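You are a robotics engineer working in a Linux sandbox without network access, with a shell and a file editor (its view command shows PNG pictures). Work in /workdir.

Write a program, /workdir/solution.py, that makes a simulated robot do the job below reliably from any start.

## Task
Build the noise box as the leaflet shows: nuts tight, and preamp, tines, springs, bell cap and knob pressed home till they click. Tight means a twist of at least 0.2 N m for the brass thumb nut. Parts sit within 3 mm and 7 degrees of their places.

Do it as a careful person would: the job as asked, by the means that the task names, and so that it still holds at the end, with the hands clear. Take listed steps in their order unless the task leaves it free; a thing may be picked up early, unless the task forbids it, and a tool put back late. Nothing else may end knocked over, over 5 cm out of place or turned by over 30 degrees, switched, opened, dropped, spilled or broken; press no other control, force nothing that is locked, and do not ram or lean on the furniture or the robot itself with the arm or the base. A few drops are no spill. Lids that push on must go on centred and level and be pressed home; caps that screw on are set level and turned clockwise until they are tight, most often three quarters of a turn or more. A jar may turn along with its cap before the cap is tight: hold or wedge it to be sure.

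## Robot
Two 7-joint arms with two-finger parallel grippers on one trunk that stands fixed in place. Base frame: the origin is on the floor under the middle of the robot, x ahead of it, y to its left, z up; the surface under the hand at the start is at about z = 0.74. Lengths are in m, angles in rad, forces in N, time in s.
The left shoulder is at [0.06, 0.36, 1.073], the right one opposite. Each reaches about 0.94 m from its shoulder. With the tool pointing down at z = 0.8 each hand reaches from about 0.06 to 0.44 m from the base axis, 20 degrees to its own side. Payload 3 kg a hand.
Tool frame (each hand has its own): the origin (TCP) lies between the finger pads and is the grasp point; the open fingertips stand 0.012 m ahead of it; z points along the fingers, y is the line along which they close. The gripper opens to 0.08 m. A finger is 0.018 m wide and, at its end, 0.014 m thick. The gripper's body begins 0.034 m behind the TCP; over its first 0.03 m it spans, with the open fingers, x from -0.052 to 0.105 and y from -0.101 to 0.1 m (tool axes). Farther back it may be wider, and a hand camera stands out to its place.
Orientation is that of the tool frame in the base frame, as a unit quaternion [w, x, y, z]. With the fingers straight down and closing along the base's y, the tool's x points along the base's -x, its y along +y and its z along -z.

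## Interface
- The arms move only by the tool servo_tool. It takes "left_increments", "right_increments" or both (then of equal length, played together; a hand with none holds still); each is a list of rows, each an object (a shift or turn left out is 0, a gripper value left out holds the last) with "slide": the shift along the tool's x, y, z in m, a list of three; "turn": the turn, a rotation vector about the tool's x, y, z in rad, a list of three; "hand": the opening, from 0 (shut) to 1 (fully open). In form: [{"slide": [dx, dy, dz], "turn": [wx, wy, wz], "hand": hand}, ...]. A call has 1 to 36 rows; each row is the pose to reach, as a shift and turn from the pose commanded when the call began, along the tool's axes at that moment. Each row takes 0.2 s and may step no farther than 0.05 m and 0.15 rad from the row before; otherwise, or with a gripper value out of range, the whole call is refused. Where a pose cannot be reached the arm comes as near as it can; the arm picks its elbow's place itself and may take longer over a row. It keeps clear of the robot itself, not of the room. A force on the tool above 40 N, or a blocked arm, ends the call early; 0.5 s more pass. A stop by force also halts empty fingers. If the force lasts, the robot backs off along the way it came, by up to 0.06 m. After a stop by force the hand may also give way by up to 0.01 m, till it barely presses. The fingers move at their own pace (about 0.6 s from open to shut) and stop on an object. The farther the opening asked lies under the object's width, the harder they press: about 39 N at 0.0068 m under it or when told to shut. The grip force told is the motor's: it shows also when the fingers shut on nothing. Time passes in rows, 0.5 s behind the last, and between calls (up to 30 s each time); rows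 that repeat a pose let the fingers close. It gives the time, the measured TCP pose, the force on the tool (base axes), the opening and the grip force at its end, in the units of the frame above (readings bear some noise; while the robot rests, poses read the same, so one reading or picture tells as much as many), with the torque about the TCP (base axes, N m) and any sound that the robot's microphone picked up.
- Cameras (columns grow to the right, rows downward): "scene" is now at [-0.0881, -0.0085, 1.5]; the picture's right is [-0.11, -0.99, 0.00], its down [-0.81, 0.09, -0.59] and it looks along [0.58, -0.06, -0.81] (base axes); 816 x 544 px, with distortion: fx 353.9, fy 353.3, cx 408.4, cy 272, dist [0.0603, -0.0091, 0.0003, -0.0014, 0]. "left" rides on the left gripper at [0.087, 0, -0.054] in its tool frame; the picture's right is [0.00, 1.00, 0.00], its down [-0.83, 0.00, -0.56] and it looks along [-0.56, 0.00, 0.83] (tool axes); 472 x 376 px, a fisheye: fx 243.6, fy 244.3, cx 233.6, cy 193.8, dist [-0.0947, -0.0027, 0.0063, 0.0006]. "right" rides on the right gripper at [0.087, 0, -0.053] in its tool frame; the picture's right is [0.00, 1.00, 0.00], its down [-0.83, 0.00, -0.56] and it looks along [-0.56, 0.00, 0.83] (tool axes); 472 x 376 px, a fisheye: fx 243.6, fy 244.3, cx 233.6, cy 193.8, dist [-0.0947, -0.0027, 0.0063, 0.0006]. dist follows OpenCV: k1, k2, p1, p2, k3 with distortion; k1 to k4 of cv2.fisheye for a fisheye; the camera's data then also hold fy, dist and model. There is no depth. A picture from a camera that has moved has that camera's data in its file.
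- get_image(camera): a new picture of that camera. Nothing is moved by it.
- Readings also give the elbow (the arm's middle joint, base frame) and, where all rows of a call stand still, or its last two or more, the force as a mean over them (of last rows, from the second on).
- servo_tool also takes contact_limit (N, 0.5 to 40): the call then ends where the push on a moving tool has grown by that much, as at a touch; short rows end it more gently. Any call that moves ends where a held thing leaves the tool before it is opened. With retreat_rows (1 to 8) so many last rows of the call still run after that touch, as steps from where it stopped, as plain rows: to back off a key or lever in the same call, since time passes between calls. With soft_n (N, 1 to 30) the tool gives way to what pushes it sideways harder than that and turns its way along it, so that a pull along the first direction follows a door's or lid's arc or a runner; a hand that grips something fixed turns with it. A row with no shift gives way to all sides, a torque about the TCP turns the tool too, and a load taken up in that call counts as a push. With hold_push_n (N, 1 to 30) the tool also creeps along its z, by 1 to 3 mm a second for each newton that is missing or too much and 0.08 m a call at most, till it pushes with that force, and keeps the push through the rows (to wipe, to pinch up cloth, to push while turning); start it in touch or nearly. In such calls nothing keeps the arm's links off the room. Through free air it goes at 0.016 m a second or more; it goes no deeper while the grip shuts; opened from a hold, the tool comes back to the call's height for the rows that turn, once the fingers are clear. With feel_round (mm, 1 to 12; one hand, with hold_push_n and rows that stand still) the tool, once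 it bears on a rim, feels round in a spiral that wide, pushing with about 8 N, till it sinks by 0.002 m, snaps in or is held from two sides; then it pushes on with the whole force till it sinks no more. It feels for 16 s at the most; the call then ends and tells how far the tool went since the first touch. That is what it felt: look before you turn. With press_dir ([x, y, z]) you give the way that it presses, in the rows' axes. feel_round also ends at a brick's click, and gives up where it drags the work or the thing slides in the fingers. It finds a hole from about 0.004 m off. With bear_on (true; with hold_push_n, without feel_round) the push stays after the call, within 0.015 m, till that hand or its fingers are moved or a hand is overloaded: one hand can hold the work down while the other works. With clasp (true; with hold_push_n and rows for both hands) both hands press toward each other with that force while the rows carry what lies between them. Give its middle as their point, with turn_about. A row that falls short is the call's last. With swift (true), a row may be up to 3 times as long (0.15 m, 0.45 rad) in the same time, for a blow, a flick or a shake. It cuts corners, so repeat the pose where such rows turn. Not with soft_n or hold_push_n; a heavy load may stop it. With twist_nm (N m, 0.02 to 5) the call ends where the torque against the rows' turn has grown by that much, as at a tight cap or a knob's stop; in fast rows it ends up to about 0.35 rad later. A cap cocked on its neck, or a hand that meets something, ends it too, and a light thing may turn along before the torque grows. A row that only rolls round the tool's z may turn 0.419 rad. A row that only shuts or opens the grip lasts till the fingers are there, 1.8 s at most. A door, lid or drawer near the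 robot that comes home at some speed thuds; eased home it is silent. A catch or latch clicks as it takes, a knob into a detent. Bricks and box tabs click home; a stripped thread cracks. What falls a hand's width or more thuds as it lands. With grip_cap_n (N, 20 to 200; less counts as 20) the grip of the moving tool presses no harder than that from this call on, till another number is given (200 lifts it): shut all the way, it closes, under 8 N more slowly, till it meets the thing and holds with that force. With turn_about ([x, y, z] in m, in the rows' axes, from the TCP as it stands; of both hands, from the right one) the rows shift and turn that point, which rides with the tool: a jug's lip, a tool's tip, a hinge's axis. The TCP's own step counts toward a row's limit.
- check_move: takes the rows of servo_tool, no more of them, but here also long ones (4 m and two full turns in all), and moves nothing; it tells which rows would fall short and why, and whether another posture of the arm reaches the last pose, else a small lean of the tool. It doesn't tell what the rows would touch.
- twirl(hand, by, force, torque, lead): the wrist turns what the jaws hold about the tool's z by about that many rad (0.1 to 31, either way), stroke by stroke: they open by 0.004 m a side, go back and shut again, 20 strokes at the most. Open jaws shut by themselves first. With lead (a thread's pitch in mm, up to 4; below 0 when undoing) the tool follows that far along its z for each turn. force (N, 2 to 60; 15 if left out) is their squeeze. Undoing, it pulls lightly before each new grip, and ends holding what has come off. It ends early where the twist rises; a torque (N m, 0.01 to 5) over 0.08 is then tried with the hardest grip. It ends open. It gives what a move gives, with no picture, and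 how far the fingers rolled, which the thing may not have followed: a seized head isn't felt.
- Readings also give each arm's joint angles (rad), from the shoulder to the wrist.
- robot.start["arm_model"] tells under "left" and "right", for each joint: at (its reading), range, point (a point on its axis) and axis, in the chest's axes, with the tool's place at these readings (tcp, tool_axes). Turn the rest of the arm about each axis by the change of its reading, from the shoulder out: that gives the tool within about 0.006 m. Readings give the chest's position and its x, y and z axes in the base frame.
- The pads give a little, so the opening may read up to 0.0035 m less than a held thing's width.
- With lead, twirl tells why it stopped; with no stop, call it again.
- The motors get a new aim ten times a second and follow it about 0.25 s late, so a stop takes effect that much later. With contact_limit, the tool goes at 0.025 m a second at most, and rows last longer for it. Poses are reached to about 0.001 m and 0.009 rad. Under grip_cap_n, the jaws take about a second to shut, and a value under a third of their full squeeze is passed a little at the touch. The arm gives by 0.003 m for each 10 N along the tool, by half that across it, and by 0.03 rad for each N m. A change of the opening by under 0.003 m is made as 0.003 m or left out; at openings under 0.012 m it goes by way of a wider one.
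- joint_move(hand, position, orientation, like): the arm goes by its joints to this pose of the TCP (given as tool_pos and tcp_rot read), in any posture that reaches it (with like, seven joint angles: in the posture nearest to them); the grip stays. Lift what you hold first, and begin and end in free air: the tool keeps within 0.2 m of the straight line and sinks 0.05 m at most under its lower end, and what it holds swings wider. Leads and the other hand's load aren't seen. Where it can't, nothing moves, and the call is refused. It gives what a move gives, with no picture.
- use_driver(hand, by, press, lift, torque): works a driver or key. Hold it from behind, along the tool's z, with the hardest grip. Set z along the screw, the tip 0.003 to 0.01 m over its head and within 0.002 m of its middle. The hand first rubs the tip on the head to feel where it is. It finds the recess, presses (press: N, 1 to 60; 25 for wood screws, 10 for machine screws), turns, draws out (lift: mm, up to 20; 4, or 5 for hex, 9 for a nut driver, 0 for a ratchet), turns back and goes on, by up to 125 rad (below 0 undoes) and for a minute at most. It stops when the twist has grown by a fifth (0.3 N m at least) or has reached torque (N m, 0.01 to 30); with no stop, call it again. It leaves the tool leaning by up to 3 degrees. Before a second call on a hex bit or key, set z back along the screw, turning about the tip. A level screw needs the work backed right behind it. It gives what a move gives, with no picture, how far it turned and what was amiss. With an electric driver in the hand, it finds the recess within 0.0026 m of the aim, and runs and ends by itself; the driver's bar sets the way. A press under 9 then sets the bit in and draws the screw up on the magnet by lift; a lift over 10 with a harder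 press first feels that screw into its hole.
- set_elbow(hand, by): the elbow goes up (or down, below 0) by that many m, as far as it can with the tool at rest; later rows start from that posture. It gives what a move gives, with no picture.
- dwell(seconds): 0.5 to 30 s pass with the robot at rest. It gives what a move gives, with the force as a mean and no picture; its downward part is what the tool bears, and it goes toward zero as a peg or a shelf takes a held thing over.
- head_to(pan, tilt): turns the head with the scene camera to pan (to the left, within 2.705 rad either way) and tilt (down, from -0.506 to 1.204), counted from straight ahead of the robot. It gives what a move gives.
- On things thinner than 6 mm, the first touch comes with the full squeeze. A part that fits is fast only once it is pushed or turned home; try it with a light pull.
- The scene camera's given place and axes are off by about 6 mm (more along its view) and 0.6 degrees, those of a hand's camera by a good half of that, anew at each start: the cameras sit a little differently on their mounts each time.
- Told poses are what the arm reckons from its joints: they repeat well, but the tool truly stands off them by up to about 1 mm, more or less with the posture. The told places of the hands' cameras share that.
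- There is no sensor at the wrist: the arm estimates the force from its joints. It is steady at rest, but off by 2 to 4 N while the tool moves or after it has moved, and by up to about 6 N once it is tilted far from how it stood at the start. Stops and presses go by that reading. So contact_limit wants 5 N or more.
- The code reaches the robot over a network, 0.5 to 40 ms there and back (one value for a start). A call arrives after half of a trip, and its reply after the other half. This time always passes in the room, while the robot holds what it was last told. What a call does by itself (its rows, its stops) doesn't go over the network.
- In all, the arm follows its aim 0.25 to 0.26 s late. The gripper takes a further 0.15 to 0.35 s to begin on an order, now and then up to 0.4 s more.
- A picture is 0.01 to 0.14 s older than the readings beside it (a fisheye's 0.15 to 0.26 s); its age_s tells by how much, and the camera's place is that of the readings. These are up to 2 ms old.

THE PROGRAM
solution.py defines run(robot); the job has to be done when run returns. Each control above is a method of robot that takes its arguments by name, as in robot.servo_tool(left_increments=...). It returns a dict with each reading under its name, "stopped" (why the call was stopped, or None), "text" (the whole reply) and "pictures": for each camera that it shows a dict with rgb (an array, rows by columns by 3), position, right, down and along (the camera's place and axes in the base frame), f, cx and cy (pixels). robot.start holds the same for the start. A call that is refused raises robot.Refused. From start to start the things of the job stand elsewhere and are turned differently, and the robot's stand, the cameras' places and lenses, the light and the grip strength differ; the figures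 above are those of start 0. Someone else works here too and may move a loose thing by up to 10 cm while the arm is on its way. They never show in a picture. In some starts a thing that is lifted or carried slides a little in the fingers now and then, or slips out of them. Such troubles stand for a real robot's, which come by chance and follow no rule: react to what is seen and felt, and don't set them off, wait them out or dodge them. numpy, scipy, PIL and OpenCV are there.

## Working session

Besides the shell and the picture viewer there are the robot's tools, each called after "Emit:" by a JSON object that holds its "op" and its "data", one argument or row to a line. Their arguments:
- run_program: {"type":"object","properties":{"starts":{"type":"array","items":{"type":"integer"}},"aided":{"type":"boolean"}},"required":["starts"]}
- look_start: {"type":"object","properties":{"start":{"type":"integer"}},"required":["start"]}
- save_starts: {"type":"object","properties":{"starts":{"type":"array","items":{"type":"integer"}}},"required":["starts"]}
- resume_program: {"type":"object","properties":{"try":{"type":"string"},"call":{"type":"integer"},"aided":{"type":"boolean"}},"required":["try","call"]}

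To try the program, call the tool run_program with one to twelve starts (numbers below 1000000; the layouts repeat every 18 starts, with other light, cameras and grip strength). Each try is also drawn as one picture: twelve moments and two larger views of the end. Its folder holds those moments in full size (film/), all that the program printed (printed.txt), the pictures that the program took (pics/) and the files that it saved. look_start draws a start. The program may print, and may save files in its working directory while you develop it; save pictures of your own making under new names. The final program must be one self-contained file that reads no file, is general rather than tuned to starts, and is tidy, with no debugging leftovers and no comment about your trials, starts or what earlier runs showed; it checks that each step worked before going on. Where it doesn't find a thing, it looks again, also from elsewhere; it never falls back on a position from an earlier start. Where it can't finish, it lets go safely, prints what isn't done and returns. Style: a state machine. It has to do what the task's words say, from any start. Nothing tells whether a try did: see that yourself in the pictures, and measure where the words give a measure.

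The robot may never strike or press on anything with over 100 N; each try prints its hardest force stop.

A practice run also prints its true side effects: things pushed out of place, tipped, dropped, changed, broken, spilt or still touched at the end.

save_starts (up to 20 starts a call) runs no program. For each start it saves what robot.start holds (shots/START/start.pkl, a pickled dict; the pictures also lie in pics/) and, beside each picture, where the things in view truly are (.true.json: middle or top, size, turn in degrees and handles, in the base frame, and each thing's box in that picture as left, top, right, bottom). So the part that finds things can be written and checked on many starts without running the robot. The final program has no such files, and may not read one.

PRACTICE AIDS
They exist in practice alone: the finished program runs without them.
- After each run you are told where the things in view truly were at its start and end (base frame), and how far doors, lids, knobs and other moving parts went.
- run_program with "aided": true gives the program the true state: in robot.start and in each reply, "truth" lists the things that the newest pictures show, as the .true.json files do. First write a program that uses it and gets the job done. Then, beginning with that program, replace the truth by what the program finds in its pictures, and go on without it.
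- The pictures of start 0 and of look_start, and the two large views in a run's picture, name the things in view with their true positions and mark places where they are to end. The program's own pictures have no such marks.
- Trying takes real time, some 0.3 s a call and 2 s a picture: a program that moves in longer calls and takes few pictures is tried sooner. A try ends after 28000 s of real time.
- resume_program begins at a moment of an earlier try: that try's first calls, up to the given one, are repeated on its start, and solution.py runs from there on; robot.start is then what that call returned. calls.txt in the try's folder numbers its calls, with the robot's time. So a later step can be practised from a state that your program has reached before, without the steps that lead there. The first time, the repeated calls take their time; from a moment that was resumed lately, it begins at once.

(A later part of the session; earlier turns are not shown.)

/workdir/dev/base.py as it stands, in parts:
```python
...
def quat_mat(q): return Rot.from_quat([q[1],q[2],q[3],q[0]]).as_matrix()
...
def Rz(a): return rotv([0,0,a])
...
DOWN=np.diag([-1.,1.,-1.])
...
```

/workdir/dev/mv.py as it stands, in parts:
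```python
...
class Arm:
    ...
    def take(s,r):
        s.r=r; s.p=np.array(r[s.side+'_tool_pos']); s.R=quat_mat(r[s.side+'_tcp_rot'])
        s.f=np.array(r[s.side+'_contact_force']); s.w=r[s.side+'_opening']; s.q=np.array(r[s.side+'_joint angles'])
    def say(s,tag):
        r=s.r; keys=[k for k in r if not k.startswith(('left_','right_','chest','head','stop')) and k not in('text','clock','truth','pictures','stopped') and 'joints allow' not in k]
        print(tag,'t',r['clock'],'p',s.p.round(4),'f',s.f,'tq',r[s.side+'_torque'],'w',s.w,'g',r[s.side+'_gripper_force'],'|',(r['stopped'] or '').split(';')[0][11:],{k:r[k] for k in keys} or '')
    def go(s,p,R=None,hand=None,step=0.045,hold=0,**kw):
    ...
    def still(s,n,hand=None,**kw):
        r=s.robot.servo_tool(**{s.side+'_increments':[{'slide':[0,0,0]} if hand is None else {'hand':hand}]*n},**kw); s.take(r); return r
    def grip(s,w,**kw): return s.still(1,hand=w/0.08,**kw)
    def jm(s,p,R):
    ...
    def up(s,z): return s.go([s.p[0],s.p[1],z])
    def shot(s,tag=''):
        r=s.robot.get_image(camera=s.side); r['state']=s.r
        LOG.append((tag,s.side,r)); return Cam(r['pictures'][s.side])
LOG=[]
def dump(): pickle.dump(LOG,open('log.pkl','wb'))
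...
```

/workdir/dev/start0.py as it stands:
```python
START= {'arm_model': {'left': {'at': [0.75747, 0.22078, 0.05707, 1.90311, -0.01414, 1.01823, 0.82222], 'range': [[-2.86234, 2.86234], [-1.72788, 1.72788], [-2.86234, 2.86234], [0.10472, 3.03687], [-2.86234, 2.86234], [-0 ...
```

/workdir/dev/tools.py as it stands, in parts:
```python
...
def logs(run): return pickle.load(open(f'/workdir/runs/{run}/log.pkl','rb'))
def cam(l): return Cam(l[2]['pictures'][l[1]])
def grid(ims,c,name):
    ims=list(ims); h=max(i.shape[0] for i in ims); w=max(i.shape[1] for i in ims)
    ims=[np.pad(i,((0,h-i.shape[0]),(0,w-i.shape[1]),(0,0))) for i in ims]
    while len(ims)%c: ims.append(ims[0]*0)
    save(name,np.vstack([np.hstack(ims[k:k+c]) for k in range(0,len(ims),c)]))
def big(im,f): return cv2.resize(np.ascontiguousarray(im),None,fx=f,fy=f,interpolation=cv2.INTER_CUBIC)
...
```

```bash
cd /workdir; cat runs/008_start0/printed.txt | cut -c1-420; cat dev/tools.py; cat dev/meas.py; tail -20 runs/008_start0/calls.txt | cut -c1-200
```

```text
['stopped', 'text', 'clock', 'left_tool_pos', 'left_tcp_rot', 'left_contact_force', 'left_torque', 'left_opening', 'left_gripper_force', 'left_joint angles', 'left_elbow', 'right_tool_pos', 'right_tcp_rot', 'right_contact_force', 'right_torque', 'right_opening', 'right_gripper_force', 'right_joint angles', 'right_elbow', "right joints allow a turn about the tool's z of", 'chest position', 'chest axes', 'head pan, til
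jm right dt 3.1 dq 1.0 err [-0.3 -0.8 -0.2] [-0. -3. -2.] qerr 0.01 c 0.00 
short 0.0063 t 78.6 p [ 0.6221 -0.0576  0.7608] f [-1.9 -0.5 11.2] tq [-0.09, 0.38, 0.1] w 0.0401 g 0.9 |  
short 0.0063 t 79.3 p [ 0.6223 -0.0575  0.7608] f [-5.5 -2.8 24.2] tq [-0.26, 0.83, 0.15] w 0.0406 g 2.7 |  
down t 79.3 p [ 0.6223 -0.0575  0.7608] f [-5.5 -2.8 24.2] tq [-0.26, 0.83, 0.15] w 0.0406 g 2.7 |  
shut t 80.3 p [ 0.6173 -0.0563  0.7603] f [-1.   0.   2.9] tq [0.1, 0.09, -0.03] w 0.0367 g 1.3 | row 1 (right hand): the force on the tool passed its limit at 50 N (the readings are from after the stop) 
jm right dt 2.6 dq 1.4 err [-0.2  0.1 -0.3] [ 4. -4. -4.] qerr 0.02 c 0.04 
over t 88.6 p [ 0.4292 -0.2412  0.8359] f [-0.7 -1.4  0.1] tq [0.37, -0.05, 0.11] w 0.0364 g 0.1 |  
  want [ 0.4289 -0.2411  0.808 ]
touch t 92.0 p [ 0.4291 -0.2412  0.8086] f [ 0.2 -0.1 -0.7] tq [0.12, -0.09, 0.05] w 0.0364 g 0.1 |  
feel t 96.9 p [ 0.4312 -0.2382  0.8068] f [ 0.7 -1.  -1.7] tq [0.16, -0.04, -0.01] w 0.0364 g 0.1 | row 4 (right hand): the force on the tool passed its limit at 40 N (the readings are from after the stop) {'the right tool went since the first touch': [0.0021, 0.003, 0.0002]}
  truth []
twirl t 159.7 p [ 0.4251 -0.2404  0.8077] f [-1.3  0.3 -1.5] tq [0.19, -0.33, 0.05] w 0.0124 g 0.0 |  {'fingers rolled': 11.694, 'strokes': 9}
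er_force: 0.0
right_joint angles: [1.279, 0.269, -0.808, 2.717, 0.705, 0.304, 2.075]
right_elbow: [0.1569, -0.244, 1.362]
chest position: [-0.0001, -0.0001, 1.0732]
chest axes: [[1.0, 0.0, 0.0], [0.0, 1.0, 0.0], [0.0, 0.0, 1.0]]
head pan, tilt: [-0.11, 0.944]
stops so far: 2, the hardest at 50 N
fingers rolled: 11.694
strokes: 9
  truth []
twirl t 227.6 p [ 0.4216 -0.2407  0.807 ] f [ 0.1 -0.9 -1.5] tq [0.05, 0.0, -0.03] w 0.0122 g 0.0 |  {'fingers rolled': 10.612, 'strokes': 8}
r_force: 0.0
right_joint angles: [0.588, 0.164, -0.229, 2.765, 0.187, 0.229, 0.522]
right_elbow: [0.1791, -0.3029, 1.372]
chest position: [-0.0001, -0.0001, 1.0732]
chest axes: [[1.0, 0.0, 0.0], [0.0, 1.0, 0.0], [0.0, 0.0, 1.0]]
head pan, tilt: [-0.11, 0.944]
stops so far: 2, the hardest at 50 N
fingers rolled: 10.612
strokes: 8
  truth []
twirl t 261.6 p [ 0.4206 -0.2408  0.8074] f [ 0.6 -0.1 -2.8] tq [0.12, -0.1, 0.02] w 0.0124 g 0.1 | o hard, or the strokes slip, at about 0.18 N m {'fingers rolled': 2.461, 'strokes': 5}
06, 0.234, 0.082]
right_elbow: [0.1769, -0.3001, 1.372]
chest position: [-0.0001, -0.0001, 1.0732]
chest axes: [[1.0, 0.0, 0.0], [0.0, 1.0, 0.0], [0.0, 0.0, 1.0]]
head pan, tilt: [-0.11, 0.944]
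stops so far: 2, the hardest at 50 N
fingers rolled: 2.461
strokes: 5
stopped: it turns too hard, or the strokes slip, at about 0.18 N m
  truth []
jm right dt 1.9 dq 0.7 err [ 0.4  0.  -0.2] [4. 0. 0.] qerr 0.00 c 0.02 
down t 268.2 p [ 0.4656 -0.3838  0.8005] f [-0.4 -0.7 -2.4] tq [0.17, -0.19, 0.12] w 0.0354 g 0.0 |  
shut t 269.3 p [ 0.4654 -0.3835  0.8005] f [-0.2 -0.7 -2.1] tq [0.16, -0.18, 0.03] w 0.0168 g 38.6 |  
jm right dt 2.5 dq 0.6 err [-0.2 -0.7 -0.2] [ 2. -2.  0.] qerr 0.07 c 0.05 
over t 277.3 p [ 0.5272 -0.0884  0.8652] f [-0.9 -1.2 -2.2] tq [0.21, -0.21, -0.07] w 0.0168 g 39.1 |  
  want [ 0.5273 -0.0884  0.847 ]
touch t 279.0 p [ 0.5274 -0.0879  0.8595] f [-0.6 -0.7 -1.1] tq [0.1, -0.04, -0.1] w 0.0168 g 38.8 | row 6 (right hand): the force on the tool changed by as much as was asked 
feel t 283.2 p [ 0.5247 -0.09    0.8485] f [ 1.2 -0.6 -0.6] tq [0.36, -0.09, 0.16] w 0.0168 g 38.9 | row 4 (right hand): it sank and bears again, or is held from two sides {'the right tool went since the first touch': [-0.0029, -0.0022, -0.0109], 'heard': 'snap'}
  truth [([0.524, -0.089, 0.827], -89.0, 0)]
push t 284.7 p [ 0.5252 -0.0896  0.8483] f [-6.6 -8.  28.6] tq [0.36, -0.01, 0.08] w 0.0168 g 39.2 |  
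short 0.0139 t 287.7 p [ 0.5259 -0.0902  0.8861] f [ 1.1 -0.5 -1.8] tq [0.17, 0.0, 0.04] w 0.0299 g 0.2 |  
  truth [([0.524, -0.089, 0.827], -89.0, 0)]
jm right dt 1.9 dq 0.7 err [0.3 0.6 0.9] [2. 0. 2.] qerr 0.01 c 0.01 
down t 293.5 p [ 0.5471 -0.4307  0.8604] f [ 1.1  0.  -1. ] tq [0.29, 0.15, 0.1] w 0.0299 g 0.1 |  
shut t 294.6 p [ 0.5471 -0.4306  0.8605] f [ 0.8  0.3 -1. ] tq [0.23, 0.15, 0.07] w 0.0041 g 39.1 |  
jm right dt 2.0 dq 0.8 err [0.  0.6 0. ] [-4.  4. -1.] qerr 0.32 c 0.00 
over t 300.5 p [ 0.4897 -0.073   0.9267] f [-0.5  0.1 -1.2] tq [0.19, -0.13, 0.26] w 0.0041 g 39.2 |  
  want [ 0.489  -0.072   0.9045]
touch t 302.1 p [ 0.4892 -0.0726  0.9215] f [-0.3  0.  -0.2] tq [0.13, -0.18, 0.04] w 0.0041 g 39.1 | row 6 (right hand): the force on the tool changed by as much as was asked 
feel t 319.3 p [ 0.4894 -0.0752  0.9216] f [ 1.1 -0.2  7.3] tq [0.5, 0.01, 0.05] w 0.0041 g 39.5 |  {'the right tool went since the first touch': [-0.0001, -0.0029, 0.0001]}
  truth [([0.49, -0.074, 0.87], -7.0, 1)]
push t 320.8 p [ 0.4909 -0.074   0.9214] f [-1.4 -2.7 30.2] tq [0.33, 0.22, 0.28] w 0.0043 g 38.5 |  
short 0.0154 t 323.3 p [ 0.4886 -0.0756  0.945 ] f [ 0.9 -0.9 -0.2] tq [0.3, -0.01, 0.07] w 0.0303 g 0.0 |  
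  truth [([0.492, -0.074, 0.87], -6.0, 0)]
import sys,pickle; sys.path.insert(0,'/workdir/dev')
from base import *
def logs(run): return pickle.load(open(f'/workdir/runs/{run}/log.pkl','rb'))
def cam(l): return Cam(l[2]['pictures'][l[1]])
def grid(ims,c,name):
    ims=list(ims); h=max(i.shape[0] for i in ims); w=max(i.shape[1] for i in ims)
    ims=[np.pad(i,((0,h-i.shape[0]),(0,w-i.shape[1]),(0,0))) for i in ims]
    while len(ims)%c: ims.append(ims[0]*0)
    save(name,np.vstack([np.hstack(ims[k:k+c]) for k in range(0,len(ims),c)]))
def big(im,f): return cv2.resize(np.ascontiguousarray(im),None,fx=f,fy=f,interpolation=cv2.INTER_CUBIC)
def ortho(c,R,p,z,hx,hy,res,gridmm=10):
    # object x to the right, y up
    im=c.warp(p+R@np.array([-hx,hy,z]),R[:,0]*res,-R[:,1]*res,int(2*hx/res),int(2*hy/res)).copy()
    if gridmm:
        for x in range(-int(hx*1000//gridmm)*gridmm,int(hx*1000),gridmm):
            for y in range(-int(hy*1000//gridmm)*gridmm,int(hy*1000),gridmm):
                u=int(round((x/1000+hx)/res)); v=int(round((hy-y/1000)/res))
                cv2.circle(im,(u,v),2 if (x%50==0 and y%50==0) else 1,(255,0,0) if (x==0 or y==0) else (0,255,255),-1)
    return im
# development tool: fits dimensions, pose and hand-eye offset of a parametric edge model
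import sys; sys.path.insert(0,'/workdir/dev')
from tools import *
from scipy.optimize import least_squares
Z=np.array([0,0,1.])
def ring(x,y,r,z,pol=0,n=24,side=None):
    return ('ring',x,y,r,z,pol,n,side)
def seg(a,b,out,pol=0,n=8,faces=None): return ('seg',np.array(a,float),np.array(b,float),np.array(out,float),pol,n,faces)
def rect(x,y,hx,hy,z,pol=0,n=8,side=None):
    o=[]
    for a,b,out in (((-1,-1),(1,-1),(0,-1)),((1,-1),(1,1),(1,0)),((1,1),(-1,1),(0,1)),((-1,1),(-1,-1),(-1,0))):
        f=None if side is None else [np.array([out[0],out[1],0.])*side]
        o.append(seg((x+a[0]*hx,y+a[1]*hy,z),(x+b[0]*hx,y+b[1]*hy,z),(*out,0),pol,n,f))
    return o
def limb(x,y,r,z0,z1,pol=0,n=5): return ('limb',x,y,r,z0,z1,pol,n)
def edges(m,eye):
    P,T,O,V,S,G=[],[],[],[],[],[]
    for g,e in enumerate(m):
        if e[0]=='ring':
            _,x,y,r,z,pol,n,side=e; a=np.arange(n)*2*np.pi/n
            o=np.stack([np.cos(a),np.sin(a),0*a],1); p=o*r+[x,y,z]; t=np.cross(Z,o)
            d=eye-p; d/=np.linalg.norm(d,axis=1)[:,None]
            v=np.ones(n,bool) if side is None else side*(d*o).sum(1)>0.05
        elif e[0]=='seg':
            _,a,b,out,pol,n,f=e; p=a+(b-a)*((np.arange(n)+1)/(n+1))[:,None]; t=np.tile(unit(b-a),(n,1)); o=np.tile(out,(n,1))
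            d=eye-p; d/=np.linalg.norm(d,axis=1)[:,None]
            v=np.ones(n,bool) if f is None else np.all([d@k>0.05 for k in f],0)
        else:
            _,x,y,r,z0,z1,pol,n=e; d=eye[:2]-[x,y]; D=np.linalg.norm(d); b=np.arctan2(d[1],d[0]); h=np.arccos(min(1,abs(r)/D))
            a=np.repeat([b-h,b+h],n); o=np.stack([np.cos(a),np.sin(a),0*a],1); p=o*r+[x,y,0]; p[:,2]=np.tile(z0+(z1-z0)*(np.arange(n)+1)/(n+1),2)
            t=np.tile(Z,(2*n,1)); v=np.full(2*n,D>25)
        P.append(p);T.append(t);O.append(o);V.append(v);S.append(np.full(len(p),pol));G.append(np.full(len(p),g))
    return [np.concatenate(k) for k in (P,T,O,V,S,G)]
def hidden(P,eye,solids):
    d=eye-P; d/=np.linalg.norm(d,axis=1)[:,None]
    Q=P[:,None]+d[:,None]*np.arange(2,130,1.0)[None,:,None]; h=np.zeros(len(P),bool)
    for s in solids:
        if len(s)==5: x,y,r,z0,z1=s; i=np.hypot(Q[...,0]-x,Q[...,1]-y)<r-.3
        else: x,y,hx,hy,z0,z1=s; i=(abs(Q[...,0]-x)<hx-.3)&(abs(Q[...,1]-y)<hy-.3)
        h|=(i&(Q[...,2]>z0)&(Q[...,2]<z1-.3)).any(1)
    return h
def usable(uv):
    u,v=uv.T
    return (np.hypot(u-234,v-192)<225)&(v>4)&(v<345)&~((v>248)&(abs(u-234)>78))
def fixed(c,x):
    import copy; d=copy.copy(c); d.pos=c.pos+c.R@x[:3]*1e-3; d.R=c.R@rotv(x[3:]*1e-2); return d
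def search(c,uv,n,pol,L):
    img=cv2.GaussianBlur(c.rgb.astype(np.float32),(0,0),0.5)
    s=np.arange(-L-1.5,L+1.6,0.5); t=np.stack([-n[:,1],n[:,0]],1); I=0
    for k in (-1,0,1):
        q=(uv[:,None]+k*t[:,None]+n[:,None]*s[None,:,None]).astype(np.float32)
        I=I+cv2.remap(img,q[...,0],q[...,1],cv2.INTER_CUBIC)/3
    g=I[:,:-2]-I[:,2:]; s=s[1:-1]
    g=np.where(pol[:,None]!=0,np.maximum(0,g.sum(2)*pol[:,None]/1.73),np.linalg.norm(g,axis=2))
    pk=(g[:,1:-1]>=g[:,:-2])&(g[:,1:-1]>g[:,2:])
    i=np.argmax(g[:,1:-1]*pk*np.exp(-0.5*(s[1:-1]/(0.6*L))**2),1)+1; r=np.arange(len(i))
    a,b,cc=g[r,i-1],g[r,i],g[r,i+1]
    return s[i]+0.25*(a-cc)/np.minimum(a-2*b+cc,-1e-6)*pk[r,i-1],b*pk[r,i-1]
def measure(cams,model,dims,R,p,he=np.zeros(6),fit_he=True,free=(1,1,1,1,1,1),Ls=(8,6,4,3,2,2),name='tmp/a.png',show=None,zoom=2.0,crop=None,cols=2):
    keys=list(dims); x=np.concatenate([np.zeros(6),he,[dims[k] for k in keys]]); x0=x.copy()
    sig=np.concatenate([np.where(free,20,1e-3),[4,4,4,.7,.7,.7] if fit_he else [1e-3]*6,np.full(len(keys),5.)])
    def state(x): return R@rotv(x[3:6]*1e-2),p+R@x[:3]*1e-3,model(type('D',(),dict(zip(keys,x[12:]))))
    for L in Ls:
        Rk,pk,(m,sol)=state(x); obs=[]; ims=[]
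        for c0 in cams:
            c=fixed(c0,x[6:12]); eye=(c.pos-pk)@Rk*1e3; P,T,O,V,S,G=edges(m,eye)
            f=lambda P:c.project(P@Rk.T*1e-3+pk)
            uv=f(P); t=f(P+T*.1)-uv; t/=np.linalg.norm(t,axis=1)[:,None]; n=np.stack([t[:,1],-t[:,0]],1); n*=np.sign(((f(P+O*.1)-uv)*n).sum(1))[:,None]
            V=V&usable(uv)&~hidden(P,eye,sol); s,g=search(c,uv,n,S,L); ok=V&(g>4)
            obs.append((c0,ok,n[ok],(uv+n*s[:,None])[ok],np.minimum(1,g[ok]/20)))
            im=big(c.rgb,zoom)
            for q,k,ss in zip(uv[V],ok[V],s[V]): cv2.circle(im,tuple((((q+.5)*zoom-.5)*16).astype(int)),16,(0,255,0) if k and abs(ss)<.7 else (255,0,0),-1,cv2.LINE_AA,4)
            if crop:
                u,v=(np.median(uv[V],0)*zoom).astype(int); k=int(crop*zoom); im=im[max(0,v-k):v+k,max(0,u-k):u+k]
            ims.append(im[::-1,::-1])
        def res(x):
            Rk,pk,(m,_)=state(x); o=[]
            for c0,ok,n,q,w in obs:
                c=fixed(c0,x[6:12]); P=edges(m,(c.pos-pk)@Rk*1e3)[0][ok]
                o.append(w*((c.project(P@Rk.T*1e-3+pk)-q)*n).sum(1))
            return np.concatenate(o+[(x-x0)/sig*.3])
        r=gn(res,x,max(.25,L/8)); x=r.x
    print('n',len(r.fun),'med',np.median(abs(r.fun)).round(3),'he',x[6:12].round(2)); Rk,pk,_=state(x)
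    print('pos',pk.round(4),'rot',np.degrees(Rot.from_matrix(Rk).as_euler('ZYX')).round(2)); print({k:round(float(v),1) for k,v in zip(keys,x[12:])})
    grid([ims[i] for i in (show or range(len(ims)))],cols,name); return x[6:12],Rk,pk,dict(zip(keys,x[12:]))
def gn(res,x,sc):
    f=res(x); J=np.stack([(res(x+1e-3*e)-f)*1e3 for e in np.eye(len(x))],1); d=np.zeros(len(x))
    for k in range(8):
        r=f+J@d; w=1/(1+(r/sc)**2) if k else np.ones(len(r))/(1+(r/sc/3)**2); w[-len(x):]=1
        d=-np.linalg.solve(J.T@(J*w[:,None]),J.T@(w*f))
    return type('r',(),dict(x=x+d,fun=f+J@d))
86 287.7 s get_image
87 288.8 s servo_tool
88 290.7 s joint_move
89 291.8 s servo_tool
90 292.7 s servo_tool
91 293.5 s servo_tool
92 294.6 s servo_tool
93 295.5 s servo_tool
94 296.6 s servo_tool
95 298.6 s joint_move
96 299.7 s servo_tool
97 300.5 s servo_tool
98 300.5 s get_image
99 302.1 s servo_tool
100 319.3 s servo_tool
101 319.3 s get_image
102 320.8 s servo_tool
103 322.4 s servo_tool
104 323.3 s servo_tool
105 323.3 s get_image
```

View /workdir/runs/008_start0/film.png

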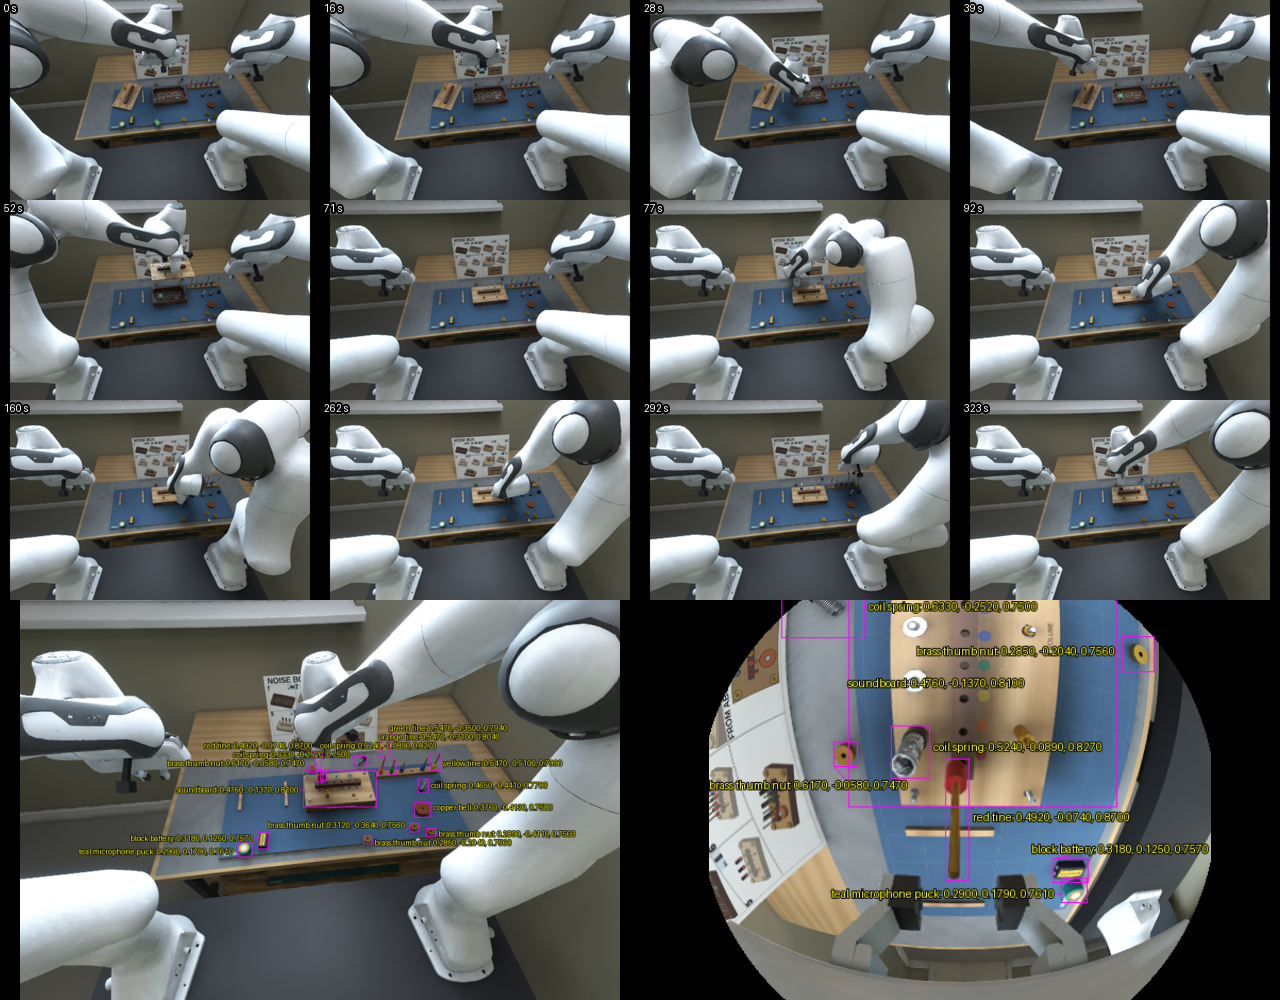

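```bash
cd /workdir; cat > dev/x6.py <<'EOF'
def truth(name):
    r=LOG[-1][2]; print('  truth',[(t['name'][:9],t['centre'],t['yaw'],t['tilt']) for t in r['truth'] if (name in t['name'] or 'board' in t['name']) and abs(t['centre'][0]-.48)<.08 and abs(t['centre'][1]+.14)<.13])
def run(robot):
  print(list(robot.start)); 
  try:
    L=Arm(robot,'left'); Rr=Arm(robot,'right')
    CR=Rz(np.radians(-89.0)); CP=np.array([0.4801,-0.1372,0.7935])
    def C(*v): return CP+CR@np.array(v)*1e-3
    def pick(A,p,R,w):
        A.up(0.98); A.jm([p[0],p[1],0.98],R); A.go(p-R[:,2]*0.03,R,hand=w/0.08); A.go(p,R,step=0.015); A.go(p,R); A.say('down'); A.grip(0); A.say('shut'); A.go(p+[0,0,0.03],R,step=0.015); A.up(1.02)
    def over(A,p,R,h):
        A.jm([p[0],p[1],1.02],R); A.go(p+[0,0,h],R); A.go(p+[0,0,h],R); A.say('over'); print('  want',p.round(4))
    Rr.up(1.0); Rr.jm([0.35,-0.62,1.02],DOWN)
    R=Rz(-1.57)@DOWN; pick(L,np.array([0.285,-0.204,0.7645]),R,0.04); L.shot('nut held')
    R=DOWN; p=C(-103,-53,15.5); over(L,p,R,0.028); L.shot('nut over')
    L.go(p,R,step=0.002,contact_limit=7); L.say('touch')
    L.still(4,hold_push_n=8,feel_round=2); L.say('feel'); L.shot('nut felt'); truth('nut')
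    for k in range(2):
        r=robot.twirl(hand='left',by=12,lead=1.5,torque=0.3); L.take(r); L.say('twirl'); print(r['text'][-130:]); L.shot('nut twirl'); truth('nut')
        if r['stopped']: break
  finally: dump()
EOF
cat dev/base.py dev/start0.py dev/kin.py dev/mv.py dev/x6.py > solution.py; head -c 1500 runs/008_start0/printed.txt | head -1 | cut -c400-900
```

```text
axes', 'head pan, tilt', 'truth', 'pictures', 'arm_model']
```

Emit:
{"op": "resume_program", "data": {
  "try": "007_start0",
  "call": 46,
  "aided": true
}}

```text
start 0: the program ran to its end; ended at 188 s after 22 calls; force stops 0; side effects: none; picture: runs/009_start0/film.png
truly, at the start (base frame, m): teal microphone puck middle [0.29, 0.179, 0.761], turned 25.0 degrees; block battery middle [0.318, 0.125, 0.757], turned -5.0 degrees; soundboard middle [0.526, 0.152, 0.776], turned 161.0 degrees; copper bell middle [0.376, -0.413, 0.758], turned 14.0 degrees; green preamp block middle [0.28, -0.034, 0.758], turned 116.0 degrees; brass thumb nut middle [0.285, -0.204, 0.756], turned -92.0 degrees; brass thumb nut middle [0.622, -0.058, 0.747], turned 118.0 degrees; brass thumb nut middle [0.289, -0.411, 0.756], turned 64.0 degrees; brass thumb nut middle [0.312, -0.364, 0.756], turned -102.0 degrees; coil spring middle [0.633, -0.252, 0.75], turned 131.0 degrees; coil spring middle [0.465, -0.383, 0.778], turned -89.0 degrees; coil spring middle [0.465, -0.441, 0.778], turned -89.0 degrees; red tine middle [0.547, -0.43, 0.809], turned -95.0 degrees; orange tine middle [0.547, -0.31, 0.804], turned -92.0 degrees; yellow tine middle [0.547, -0.51, 0.799], turned -89.0 degrees; green tine middle [0.547, -0.35, 0.794], turned -94.0 degrees
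truly, at the end (base frame, m): teal microphone puck middle [0.29, 0.179, 0.761], turned 25.0 degrees; block battery middle [0.318, 0.125, 0.757], turned -5.0 degrees; soundboard middle [0.479, -0.137, 0.81], turned -89.0 degrees; copper bell middle [0.376, -0.413, 0.758], turned 14.0 degrees; brass thumb nut middle [0.423, -0.035, 0.804], turned 62.0 degrees; brass thumb nut middle [0.622, -0.058, 0.747], turned 118.0 degrees; brass thumb nut middle [0.289, -0.411, 0.756], turned 64.0 degrees; brass thumb nut middle [0.312, -0.364, 0.756], turned -102.0 degrees; coil spring middle [0.633, -0.252, 0.75], turned 131.0 degrees; coil spring middle [0.465, -0.383, 0.778], turned -89.0 degrees; coil spring middle [0.465, -0.441, 0.778], turned -89.0 degrees; red tine middle [0.547, -0.43, 0.809], turned -95.0 degrees; orange tine middle [0.547, -0.31, 0.804], turned -92.0 degrees; yellow tine middle [0.547, -0.51, 0.799], turned -89.0 degrees; green tine middle [0.547, -0.35, 0.794], turned -94.0 degrees; blue tine middle [0.547, -0.47, 0.789], turned -85.0 degrees
['stopped', 'text', 'clock', 'left_tool_pos', 'left_tcp_rot', 'left_contact_force', 'left_torque', 'left_opening', 'left_gripper_force', 'left_joint angles', 'left_elbow', 'right_tool_pos', 'right_tcp_rot', 'right_contact_force', 'right_torque', 'right_opening', 'right_gripper_force', 'right_joint angles', 'right_elbow', "right joints allow a turn about the tool's z of", 'chest position', 'chest axes', 'head pan, tilt', 'truth', 'pictures', 'arm_model']
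jm right dt 1.2 dq 0.4 err [ 0.  -0.4 -0.2] [4. 0. 2.] qerr 0.03 c 0.00 
jm left dt 2.8 dq 1.2 err [ 0.2 -0.3  0.3] [ 1. -4. -1.] qerr 0.02 c 0.00 
down t 81.0 p [ 0.2853 -0.2041  0.7639] f [ 0.4 -2.9  0.4] tq [0.37, -0.04, 0.11] w 0.0398 g 0.2 |  
shut t 82.2 p [ 0.2853 -0.2042  0.7641] f [ 0.2 -2.9  0.1] tq [0.39, -0.05, 0.09] w 0.0241 g 39.0 |  
jm left dt 2.4 dq 1.2 err [ 0.1 -0.2  0.7] [-2.  0. -4.] qerr 0.18 c 0.08 
over t 89.5 p [ 0.425  -0.0344  0.8364] f [ 0.2 -2.4  1. ] tq [0.33, -0.11, 0.07] w 0.0241 g 39.1 |  
  want [ 0.4253 -0.0351  0.809 ]
touch t 91.5 p [ 0.4261 -0.0355  0.8259] f [ 0.2 -0.2  2. ] tq [0.12, -0.09, 0.06] w 0.0241 g 38.9 | row 7 (left hand): the force on the tool changed by as much as was asked 
feel t 94.6 p [ 0.4256 -0.0342  0.8161] f [ 0.4  0.1 -0.8] tq [0.1, -0.03, 0.06] w 0.0241 g 38.8 | row 4 (left hand): it sank and bears again, or is held from two sides {'the left tool went since the first touch': [-0.0006, 0.0014, -0.0099]}
  truth [('soundboar', [0.481, -0.137, 0.81], -89.0, 0), ('brass thu', [0.425, -0.034, 0.808], -2.0, 0)]
twirl t 136.3 p [ 0.4242 -0.0343  0.8137] f [-1.2 -1.4  0.3] tq [0.23, -0.28, 0.03] w 0.0384 g 0.1 |  {'fingers rolled': 12.008, 'strokes': 5}
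]
chest axes: [[1.0, 0.0, 0.0], [0.0, 1.0, 0.0], [0.0, 0.0, 1.0]]
head pan, tilt: [-0.11, 0.944]
fingers rolled: 12.008
strokes: 5
  truth [('soundboar', [0.48, -0.137, 0.81], -89.0, 0), ('brass thu', [0.424, -0.034, 0.806], 30.0, 0)]
twirl t 187.4 p [ 0.4229 -0.0343  0.813 ] f [-0.3  0.   0. ] tq [0.05, -0.15, 0.05] w 0.0384 g 0.2 |  {'fingers rolled': 12.008, 'strokes': 6}
]
chest axes: [[1.0, 0.0, 0.0], [0.0, 1.0, 0.0], [0.0, 0.0, 1.0]]
head pan, tilt: [-0.11, 0.944]
fingers rolled: 12.008
strokes: 6
  truth [('soundboar', [0.479, -0.137, 0.81], -89.0, 0), ('brass thu', [0.423, -0.035, 0.804], 62.0, 0)]
```

```bash
cd /workdir; tail -n +2 runs/009_start0/printed.txt | cut -c1-420
```

```text
jm right dt 1.2 dq 0.4 err [ 0.  -0.4 -0.2] [4. 0. 2.] qerr 0.03 c 0.00 
jm left dt 2.8 dq 1.2 err [ 0.2 -0.3  0.3] [ 1. -4. -1.] qerr 0.02 c 0.00 
down t 81.0 p [ 0.2853 -0.2041  0.7639] f [ 0.4 -2.9  0.4] tq [0.37, -0.04, 0.11] w 0.0398 g 0.2 |  
shut t 82.2 p [ 0.2853 -0.2042  0.7641] f [ 0.2 -2.9  0.1] tq [0.39, -0.05, 0.09] w 0.0241 g 39.0 |  
jm left dt 2.4 dq 1.2 err [ 0.1 -0.2  0.7] [-2.  0. -4.] qerr 0.18 c 0.08 
over t 89.5 p [ 0.425  -0.0344  0.8364] f [ 0.2 -2.4  1. ] tq [0.33, -0.11, 0.07] w 0.0241 g 39.1 |  
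  want [ 0.4253 -0.0351  0.809 ]
touch t 91.5 p [ 0.4261 -0.0355  0.8259] f [ 0.2 -0.2  2. ] tq [0.12, -0.09, 0.06] w 0.0241 g 38.9 | row 7 (left hand): the force on the tool changed by as much as was asked 
feel t 94.6 p [ 0.4256 -0.0342  0.8161] f [ 0.4  0.1 -0.8] tq [0.1, -0.03, 0.06] w 0.0241 g 38.8 | row 4 (left hand): it sank and bears again, or is held from two sides {'the left tool went since the first touch': [-0.0006, 0.0014, -0.0099]}
  truth [('soundboar', [0.481, -0.137, 0.81], -89.0, 0), ('brass thu', [0.425, -0.034, 0.808], -2.0, 0)]
twirl t 136.3 p [ 0.4242 -0.0343  0.8137] f [-1.2 -1.4  0.3] tq [0.23, -0.28, 0.03] w 0.0384 g 0.1 |  {'fingers rolled': 12.008, 'strokes': 5}
]
chest axes: [[1.0, 0.0, 0.0], [0.0, 1.0, 0.0], [0.0, 0.0, 1.0]]
head pan, tilt: [-0.11, 0.944]
fingers rolled: 12.008
strokes: 5
  truth [('soundboar', [0.48, -0.137, 0.81], -89.0, 0), ('brass thu', [0.424, -0.034, 0.806], 30.0, 0)]
twirl t 187.4 p [ 0.4229 -0.0343  0.813 ] f [-0.3  0.   0. ] tq [0.05, -0.15, 0.05] w 0.0384 g 0.2 |  {'fingers rolled': 12.008, 'strokes': 6}
]
chest axes: [[1.0, 0.0, 0.0], [0.0, 1.0, 0.0], [0.0, 0.0, 1.0]]
head pan, tilt: [-0.11, 0.944]
fingers rolled: 12.008
strokes: 6
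  truth [('soundboar', [0.479, -0.137, 0.81], -89.0, 0), ('brass thu', [0.423, -0.035, 0.804], 62.0, 0)]
```

```bash
cd /workdir; tail -9 runs/009_start0/calls.txt; python3 -c "
import sys; sys.path.insert(0,'dev')
from tools import *
L=logs('009_start0')
for l in L:
    s=l[2]['state']; R=quat_mat(s['left_tcp_rot']); print(l[0],np.degrees(Rot.from_matrix(R@DOWN).as_euler('ZYX')).round(1),s['left_joint angles'])
grid([big(cam(l).rgb[::-1,::-1],1.4) for l in L[:4]],2,'tmp/a.png')
print(L[-1][2]['state']['text'])
L=logs('008_start0')
for l in L:
    s=l[2]['state']; R=quat_mat(s['right_tcp_rot']); print(l[0],np.degrees(Rot.from_matrix(R@DOWN).as_euler('ZYX')).round(1),s['right_joint angles'])
grid([big(cam(l).rgb[::-1,::-1],1.4) for l in L if l[0] in ('spring over','spring felt','tine over','tine felt')],2,'tmp/b.png')
exec(open('dev/start0.py').read()); print(START['arm_model']['left']['range'])
"
```

```text
60 89.5 s servo_tool
61 89.5 s get_image
62 91.5 s servo_tool
63 94.6 s servo_tool
64 94.7 s get_image
65 136.3 s twirl
66 136.3 s get_image
67 187.4 s twirl
68 187.5 s get_image
nut held [-90.    0.1   0.2] [1.168, 0.22, 0.024, 1.918, -0.01, 1.004, -0.374]
nut over [0.  0.3 0.2] [0.955, 0.372, -0.124, 2.26, 0.096, 0.52, 0.756]
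nut felt [0.1 0.  0. ] [0.948, 0.419, -0.115, 2.258, 0.103, 0.469, 0.752]
nut twirl [-147.7    0.2    0.5] [0.272, 0.487, 0.511, 2.246, -0.496, 0.506, -1.408]
nut twirl [-115.8    0.3    0.6] [0.323, 0.475, 0.466, 2.25, -0.464, 0.497, -0.866]
clock: 187.4
left_tool_pos: [0.4229, -0.0343, 0.813]
left_tcp_rot: [0.003, 0.847, 0.531, 0.005]
left_contact_force: [-0.3, 0.0, 0.0]
left_mean force: [-0.27, 0.28, -0.06]
left_torque: [0.05, -0.15, 0.05]
left_opening: 0.0384
left_gripper_force: 0.2
left_joint angles: [0.323, 0.475, 0.466, 2.25, -0.464, 0.497, -0.866]
left_elbow: [0.247, 0.2581, 1.3199]
right_tool_pos: [0.35, -0.6202, 1.02]
right_tcp_rot: [-0.001, 0.0, 1.0, 0.0]
right_contact_force: [-1.3, -0.5, -0.9]
right_mean force: [-1.28, -0.61, -1.03]
right_torque: [0.18, -0.23, 0.06]
right_opening: 0.0801
right_gripper_force: 0.1
right_joint angles: [-0.705, -0.419, -0.026, 2.642, -0.014, 0.918, -0.721]
right_elbow: [0.018, -0.3271, 1.395]
chest position: [0.0001, -0.0001, 1.0731]
chest axes: [[1.0, 0.0, 0.0], [0.0, 1.0, 0.0], [0.0, 0.0, 1.0]]
head pan, tilt: [-0.11, 0.944]
fingers rolled: 12.008
strokes: 6
nut over [-0.2  0.2 -0. ] [0.25, 0.066, 0.059, 2.761, -0.01, 0.318, 0.323]
nut felt [ 1.  -0.   0.3] [0.246, 0.175, 0.063, 2.742, -0.024, 0.223, 0.312]
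nut twirl [-1.298e+02  2.000e-01 -1.000e-01] [1.279, 0.269, -0.808, 2.717, 0.705, 0.304, 2.075]
nut twirl [-19.5   0.5  -0.1] [0.588, 0.164, -0.229, 2.765, 0.187, 0.229, 0.522]
nut twirl [5.  0.6 0. ] [0.648, 0.164, -0.281, 2.765, 0.206, 0.234, 0.082]
spring over [0.1 0.2 0. ] [0.532, 0.307, -0.005, 2.257, 0.005, 0.579, 0.522]
spring felt [ 0.  -0.5 -0.1] [0.536, 0.337, -0.009, 2.274, -0.007, 0.525, 0.532]
spring in [-0.  -0.6  0.1] [0.531, 0.253, -0.005, 2.272, -0.005, 0.606, 0.529]
tine over [89.8 -0.2  0.2] [0.274, 0.127, 0.312, 2.328, -0.054, 0.695, -0.942]
tine felt [89.  -0.6 -0.1] [0.267, 0.133, 0.314, 2.34, -0.052, 0.668, -0.934]
tine in [90.  0.  0.] [0.265, 0.086, 0.321, 2.325, -0.04, 0.738, -0.956]
[[-2.86234, 2.86234], [-1.72788, 1.72788], [-2.86234, 2.86234], [0.10472, 3.03687], [-2.86234, 2.86234], [-0.57596, 3.12414], [-3.64774, 2.07694]]
```

View /workdir/tmp/a.png

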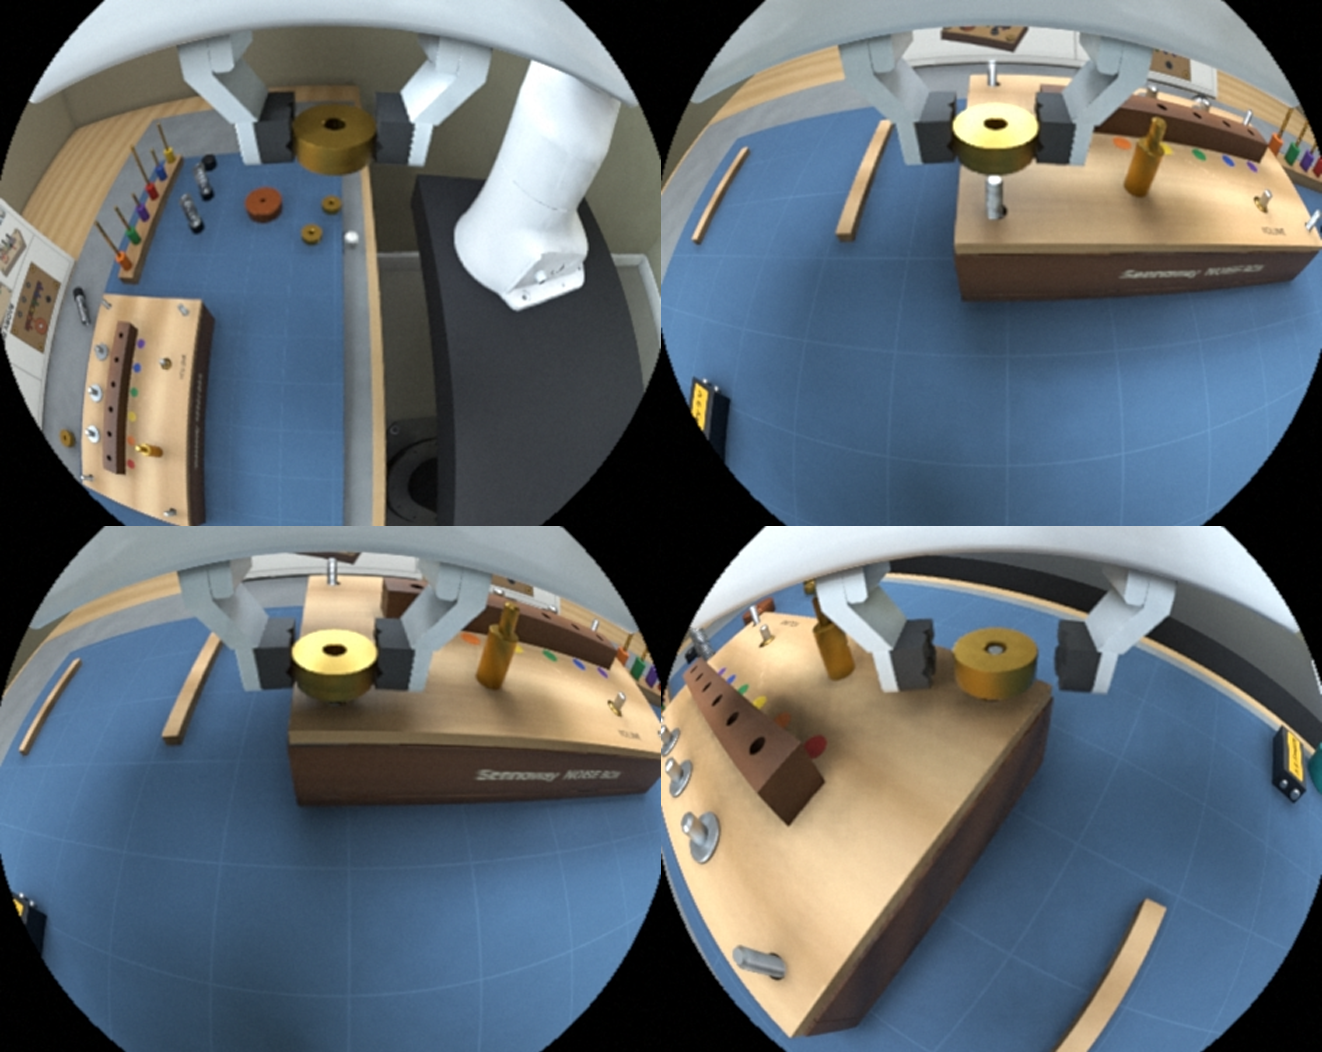

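View /workdir/tmp/b.png

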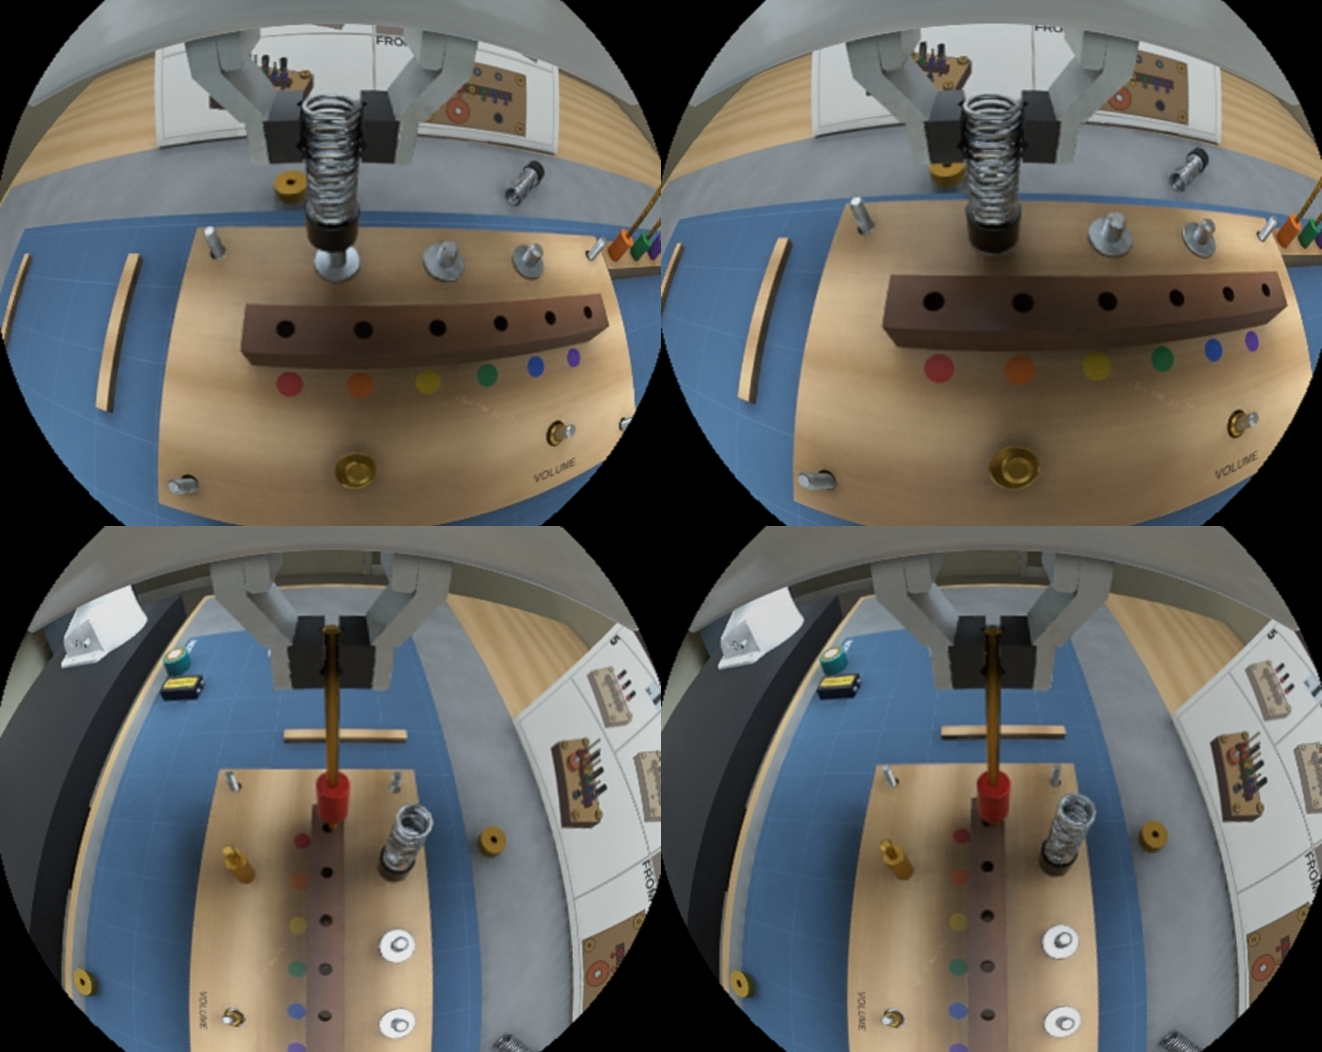

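```bash
cd /workdir; cat > dev/x7.py <<'EOF'
def truth(name):
    r=LOG[-1][2]; print('  truth',[(t['name'][:9],t['centre'],t['yaw'],t['tilt']) for t in r['truth'] if (name in t['name'] or 'board' in t['name']) and abs(t['centre'][0]-.48)<.08 and abs(t['centre'][1]+.14)<.13])
def run(robot):
  try:
    L=Arm(robot,'left'); P=L.p.copy()
    def yaw(): return Rot.from_matrix(L.R@DOWN).as_euler('ZYX')[0]
    def roll(a,hand,step=0.41,**kw):
        n=math.ceil(abs(a)/step); rows=[{'hand':hand}]+[{'turn':[0,0,a*(i+1)/n],'hand':hand} for i in range(n)]
        r=robot.servo_tool(left_increments=rows,**kw); L.take(r); return r
    r=roll(2.0,0,twist_nm=0.25,grip_cap_n=20); L.say('first')
    tot=2.0
    for k in range(14):
        roll(-4.0,0.034/0.08); L.say('back'); 
        L.go(P-[0,0,tot/6283.],Rz(2.0)@DOWN); L.say('  set')
        y=yaw(); r=roll(4.0,0,twist_nm=0.25); L.say('fwd'); tot+=(y-yaw())%6.2832; print('  total %.1f'%tot,L.q)
        if k%2 or r['stopped']: L.shot('nut'); truth('nut')
        if r['stopped'] and tot>30: break
    L.still(4); L.say('still')
    L.grip(0.034); L.still(3); L.say('open'); L.shot('nut open'); truth('nut')
    L.go(L.p,DOWN); L.grip(0); L.still(3); L.say('shut')
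    for k in range(10):
        r=robot.servo_tool(left_increments=[{'turn':[0,0,0.03]}]*3); L.take(r); L.say('inch %.3f'%yaw())
    L.shot('nut'); truth('nut')
    L.grip(0.034); L.grip(0,grip_cap_n=200); L.still(3); L.say('shut')
    for k in range(10):
        r=robot.servo_tool(left_increments=[{'turn':[0,0,0.03]}]*3); L.take(r); L.say('inch %.3f'%yaw())
    L.shot('nut'); truth('nut')
    L.grip(0.034); L.shot('nut'); truth('nut')
    r=robot.twirl(hand='left',by=1.0,lead=1.0,torque=0.3); L.take(r); L.say('twirl %.3f'%yaw()); print(r['text'][-130:]); L.shot('nut twirl'); truth('nut')
  finally: dump()
EOF
cat dev/base.py dev/start0.py dev/kin.py dev/mv.py dev/x7.py > solution.py
```

```text
(no output)
```

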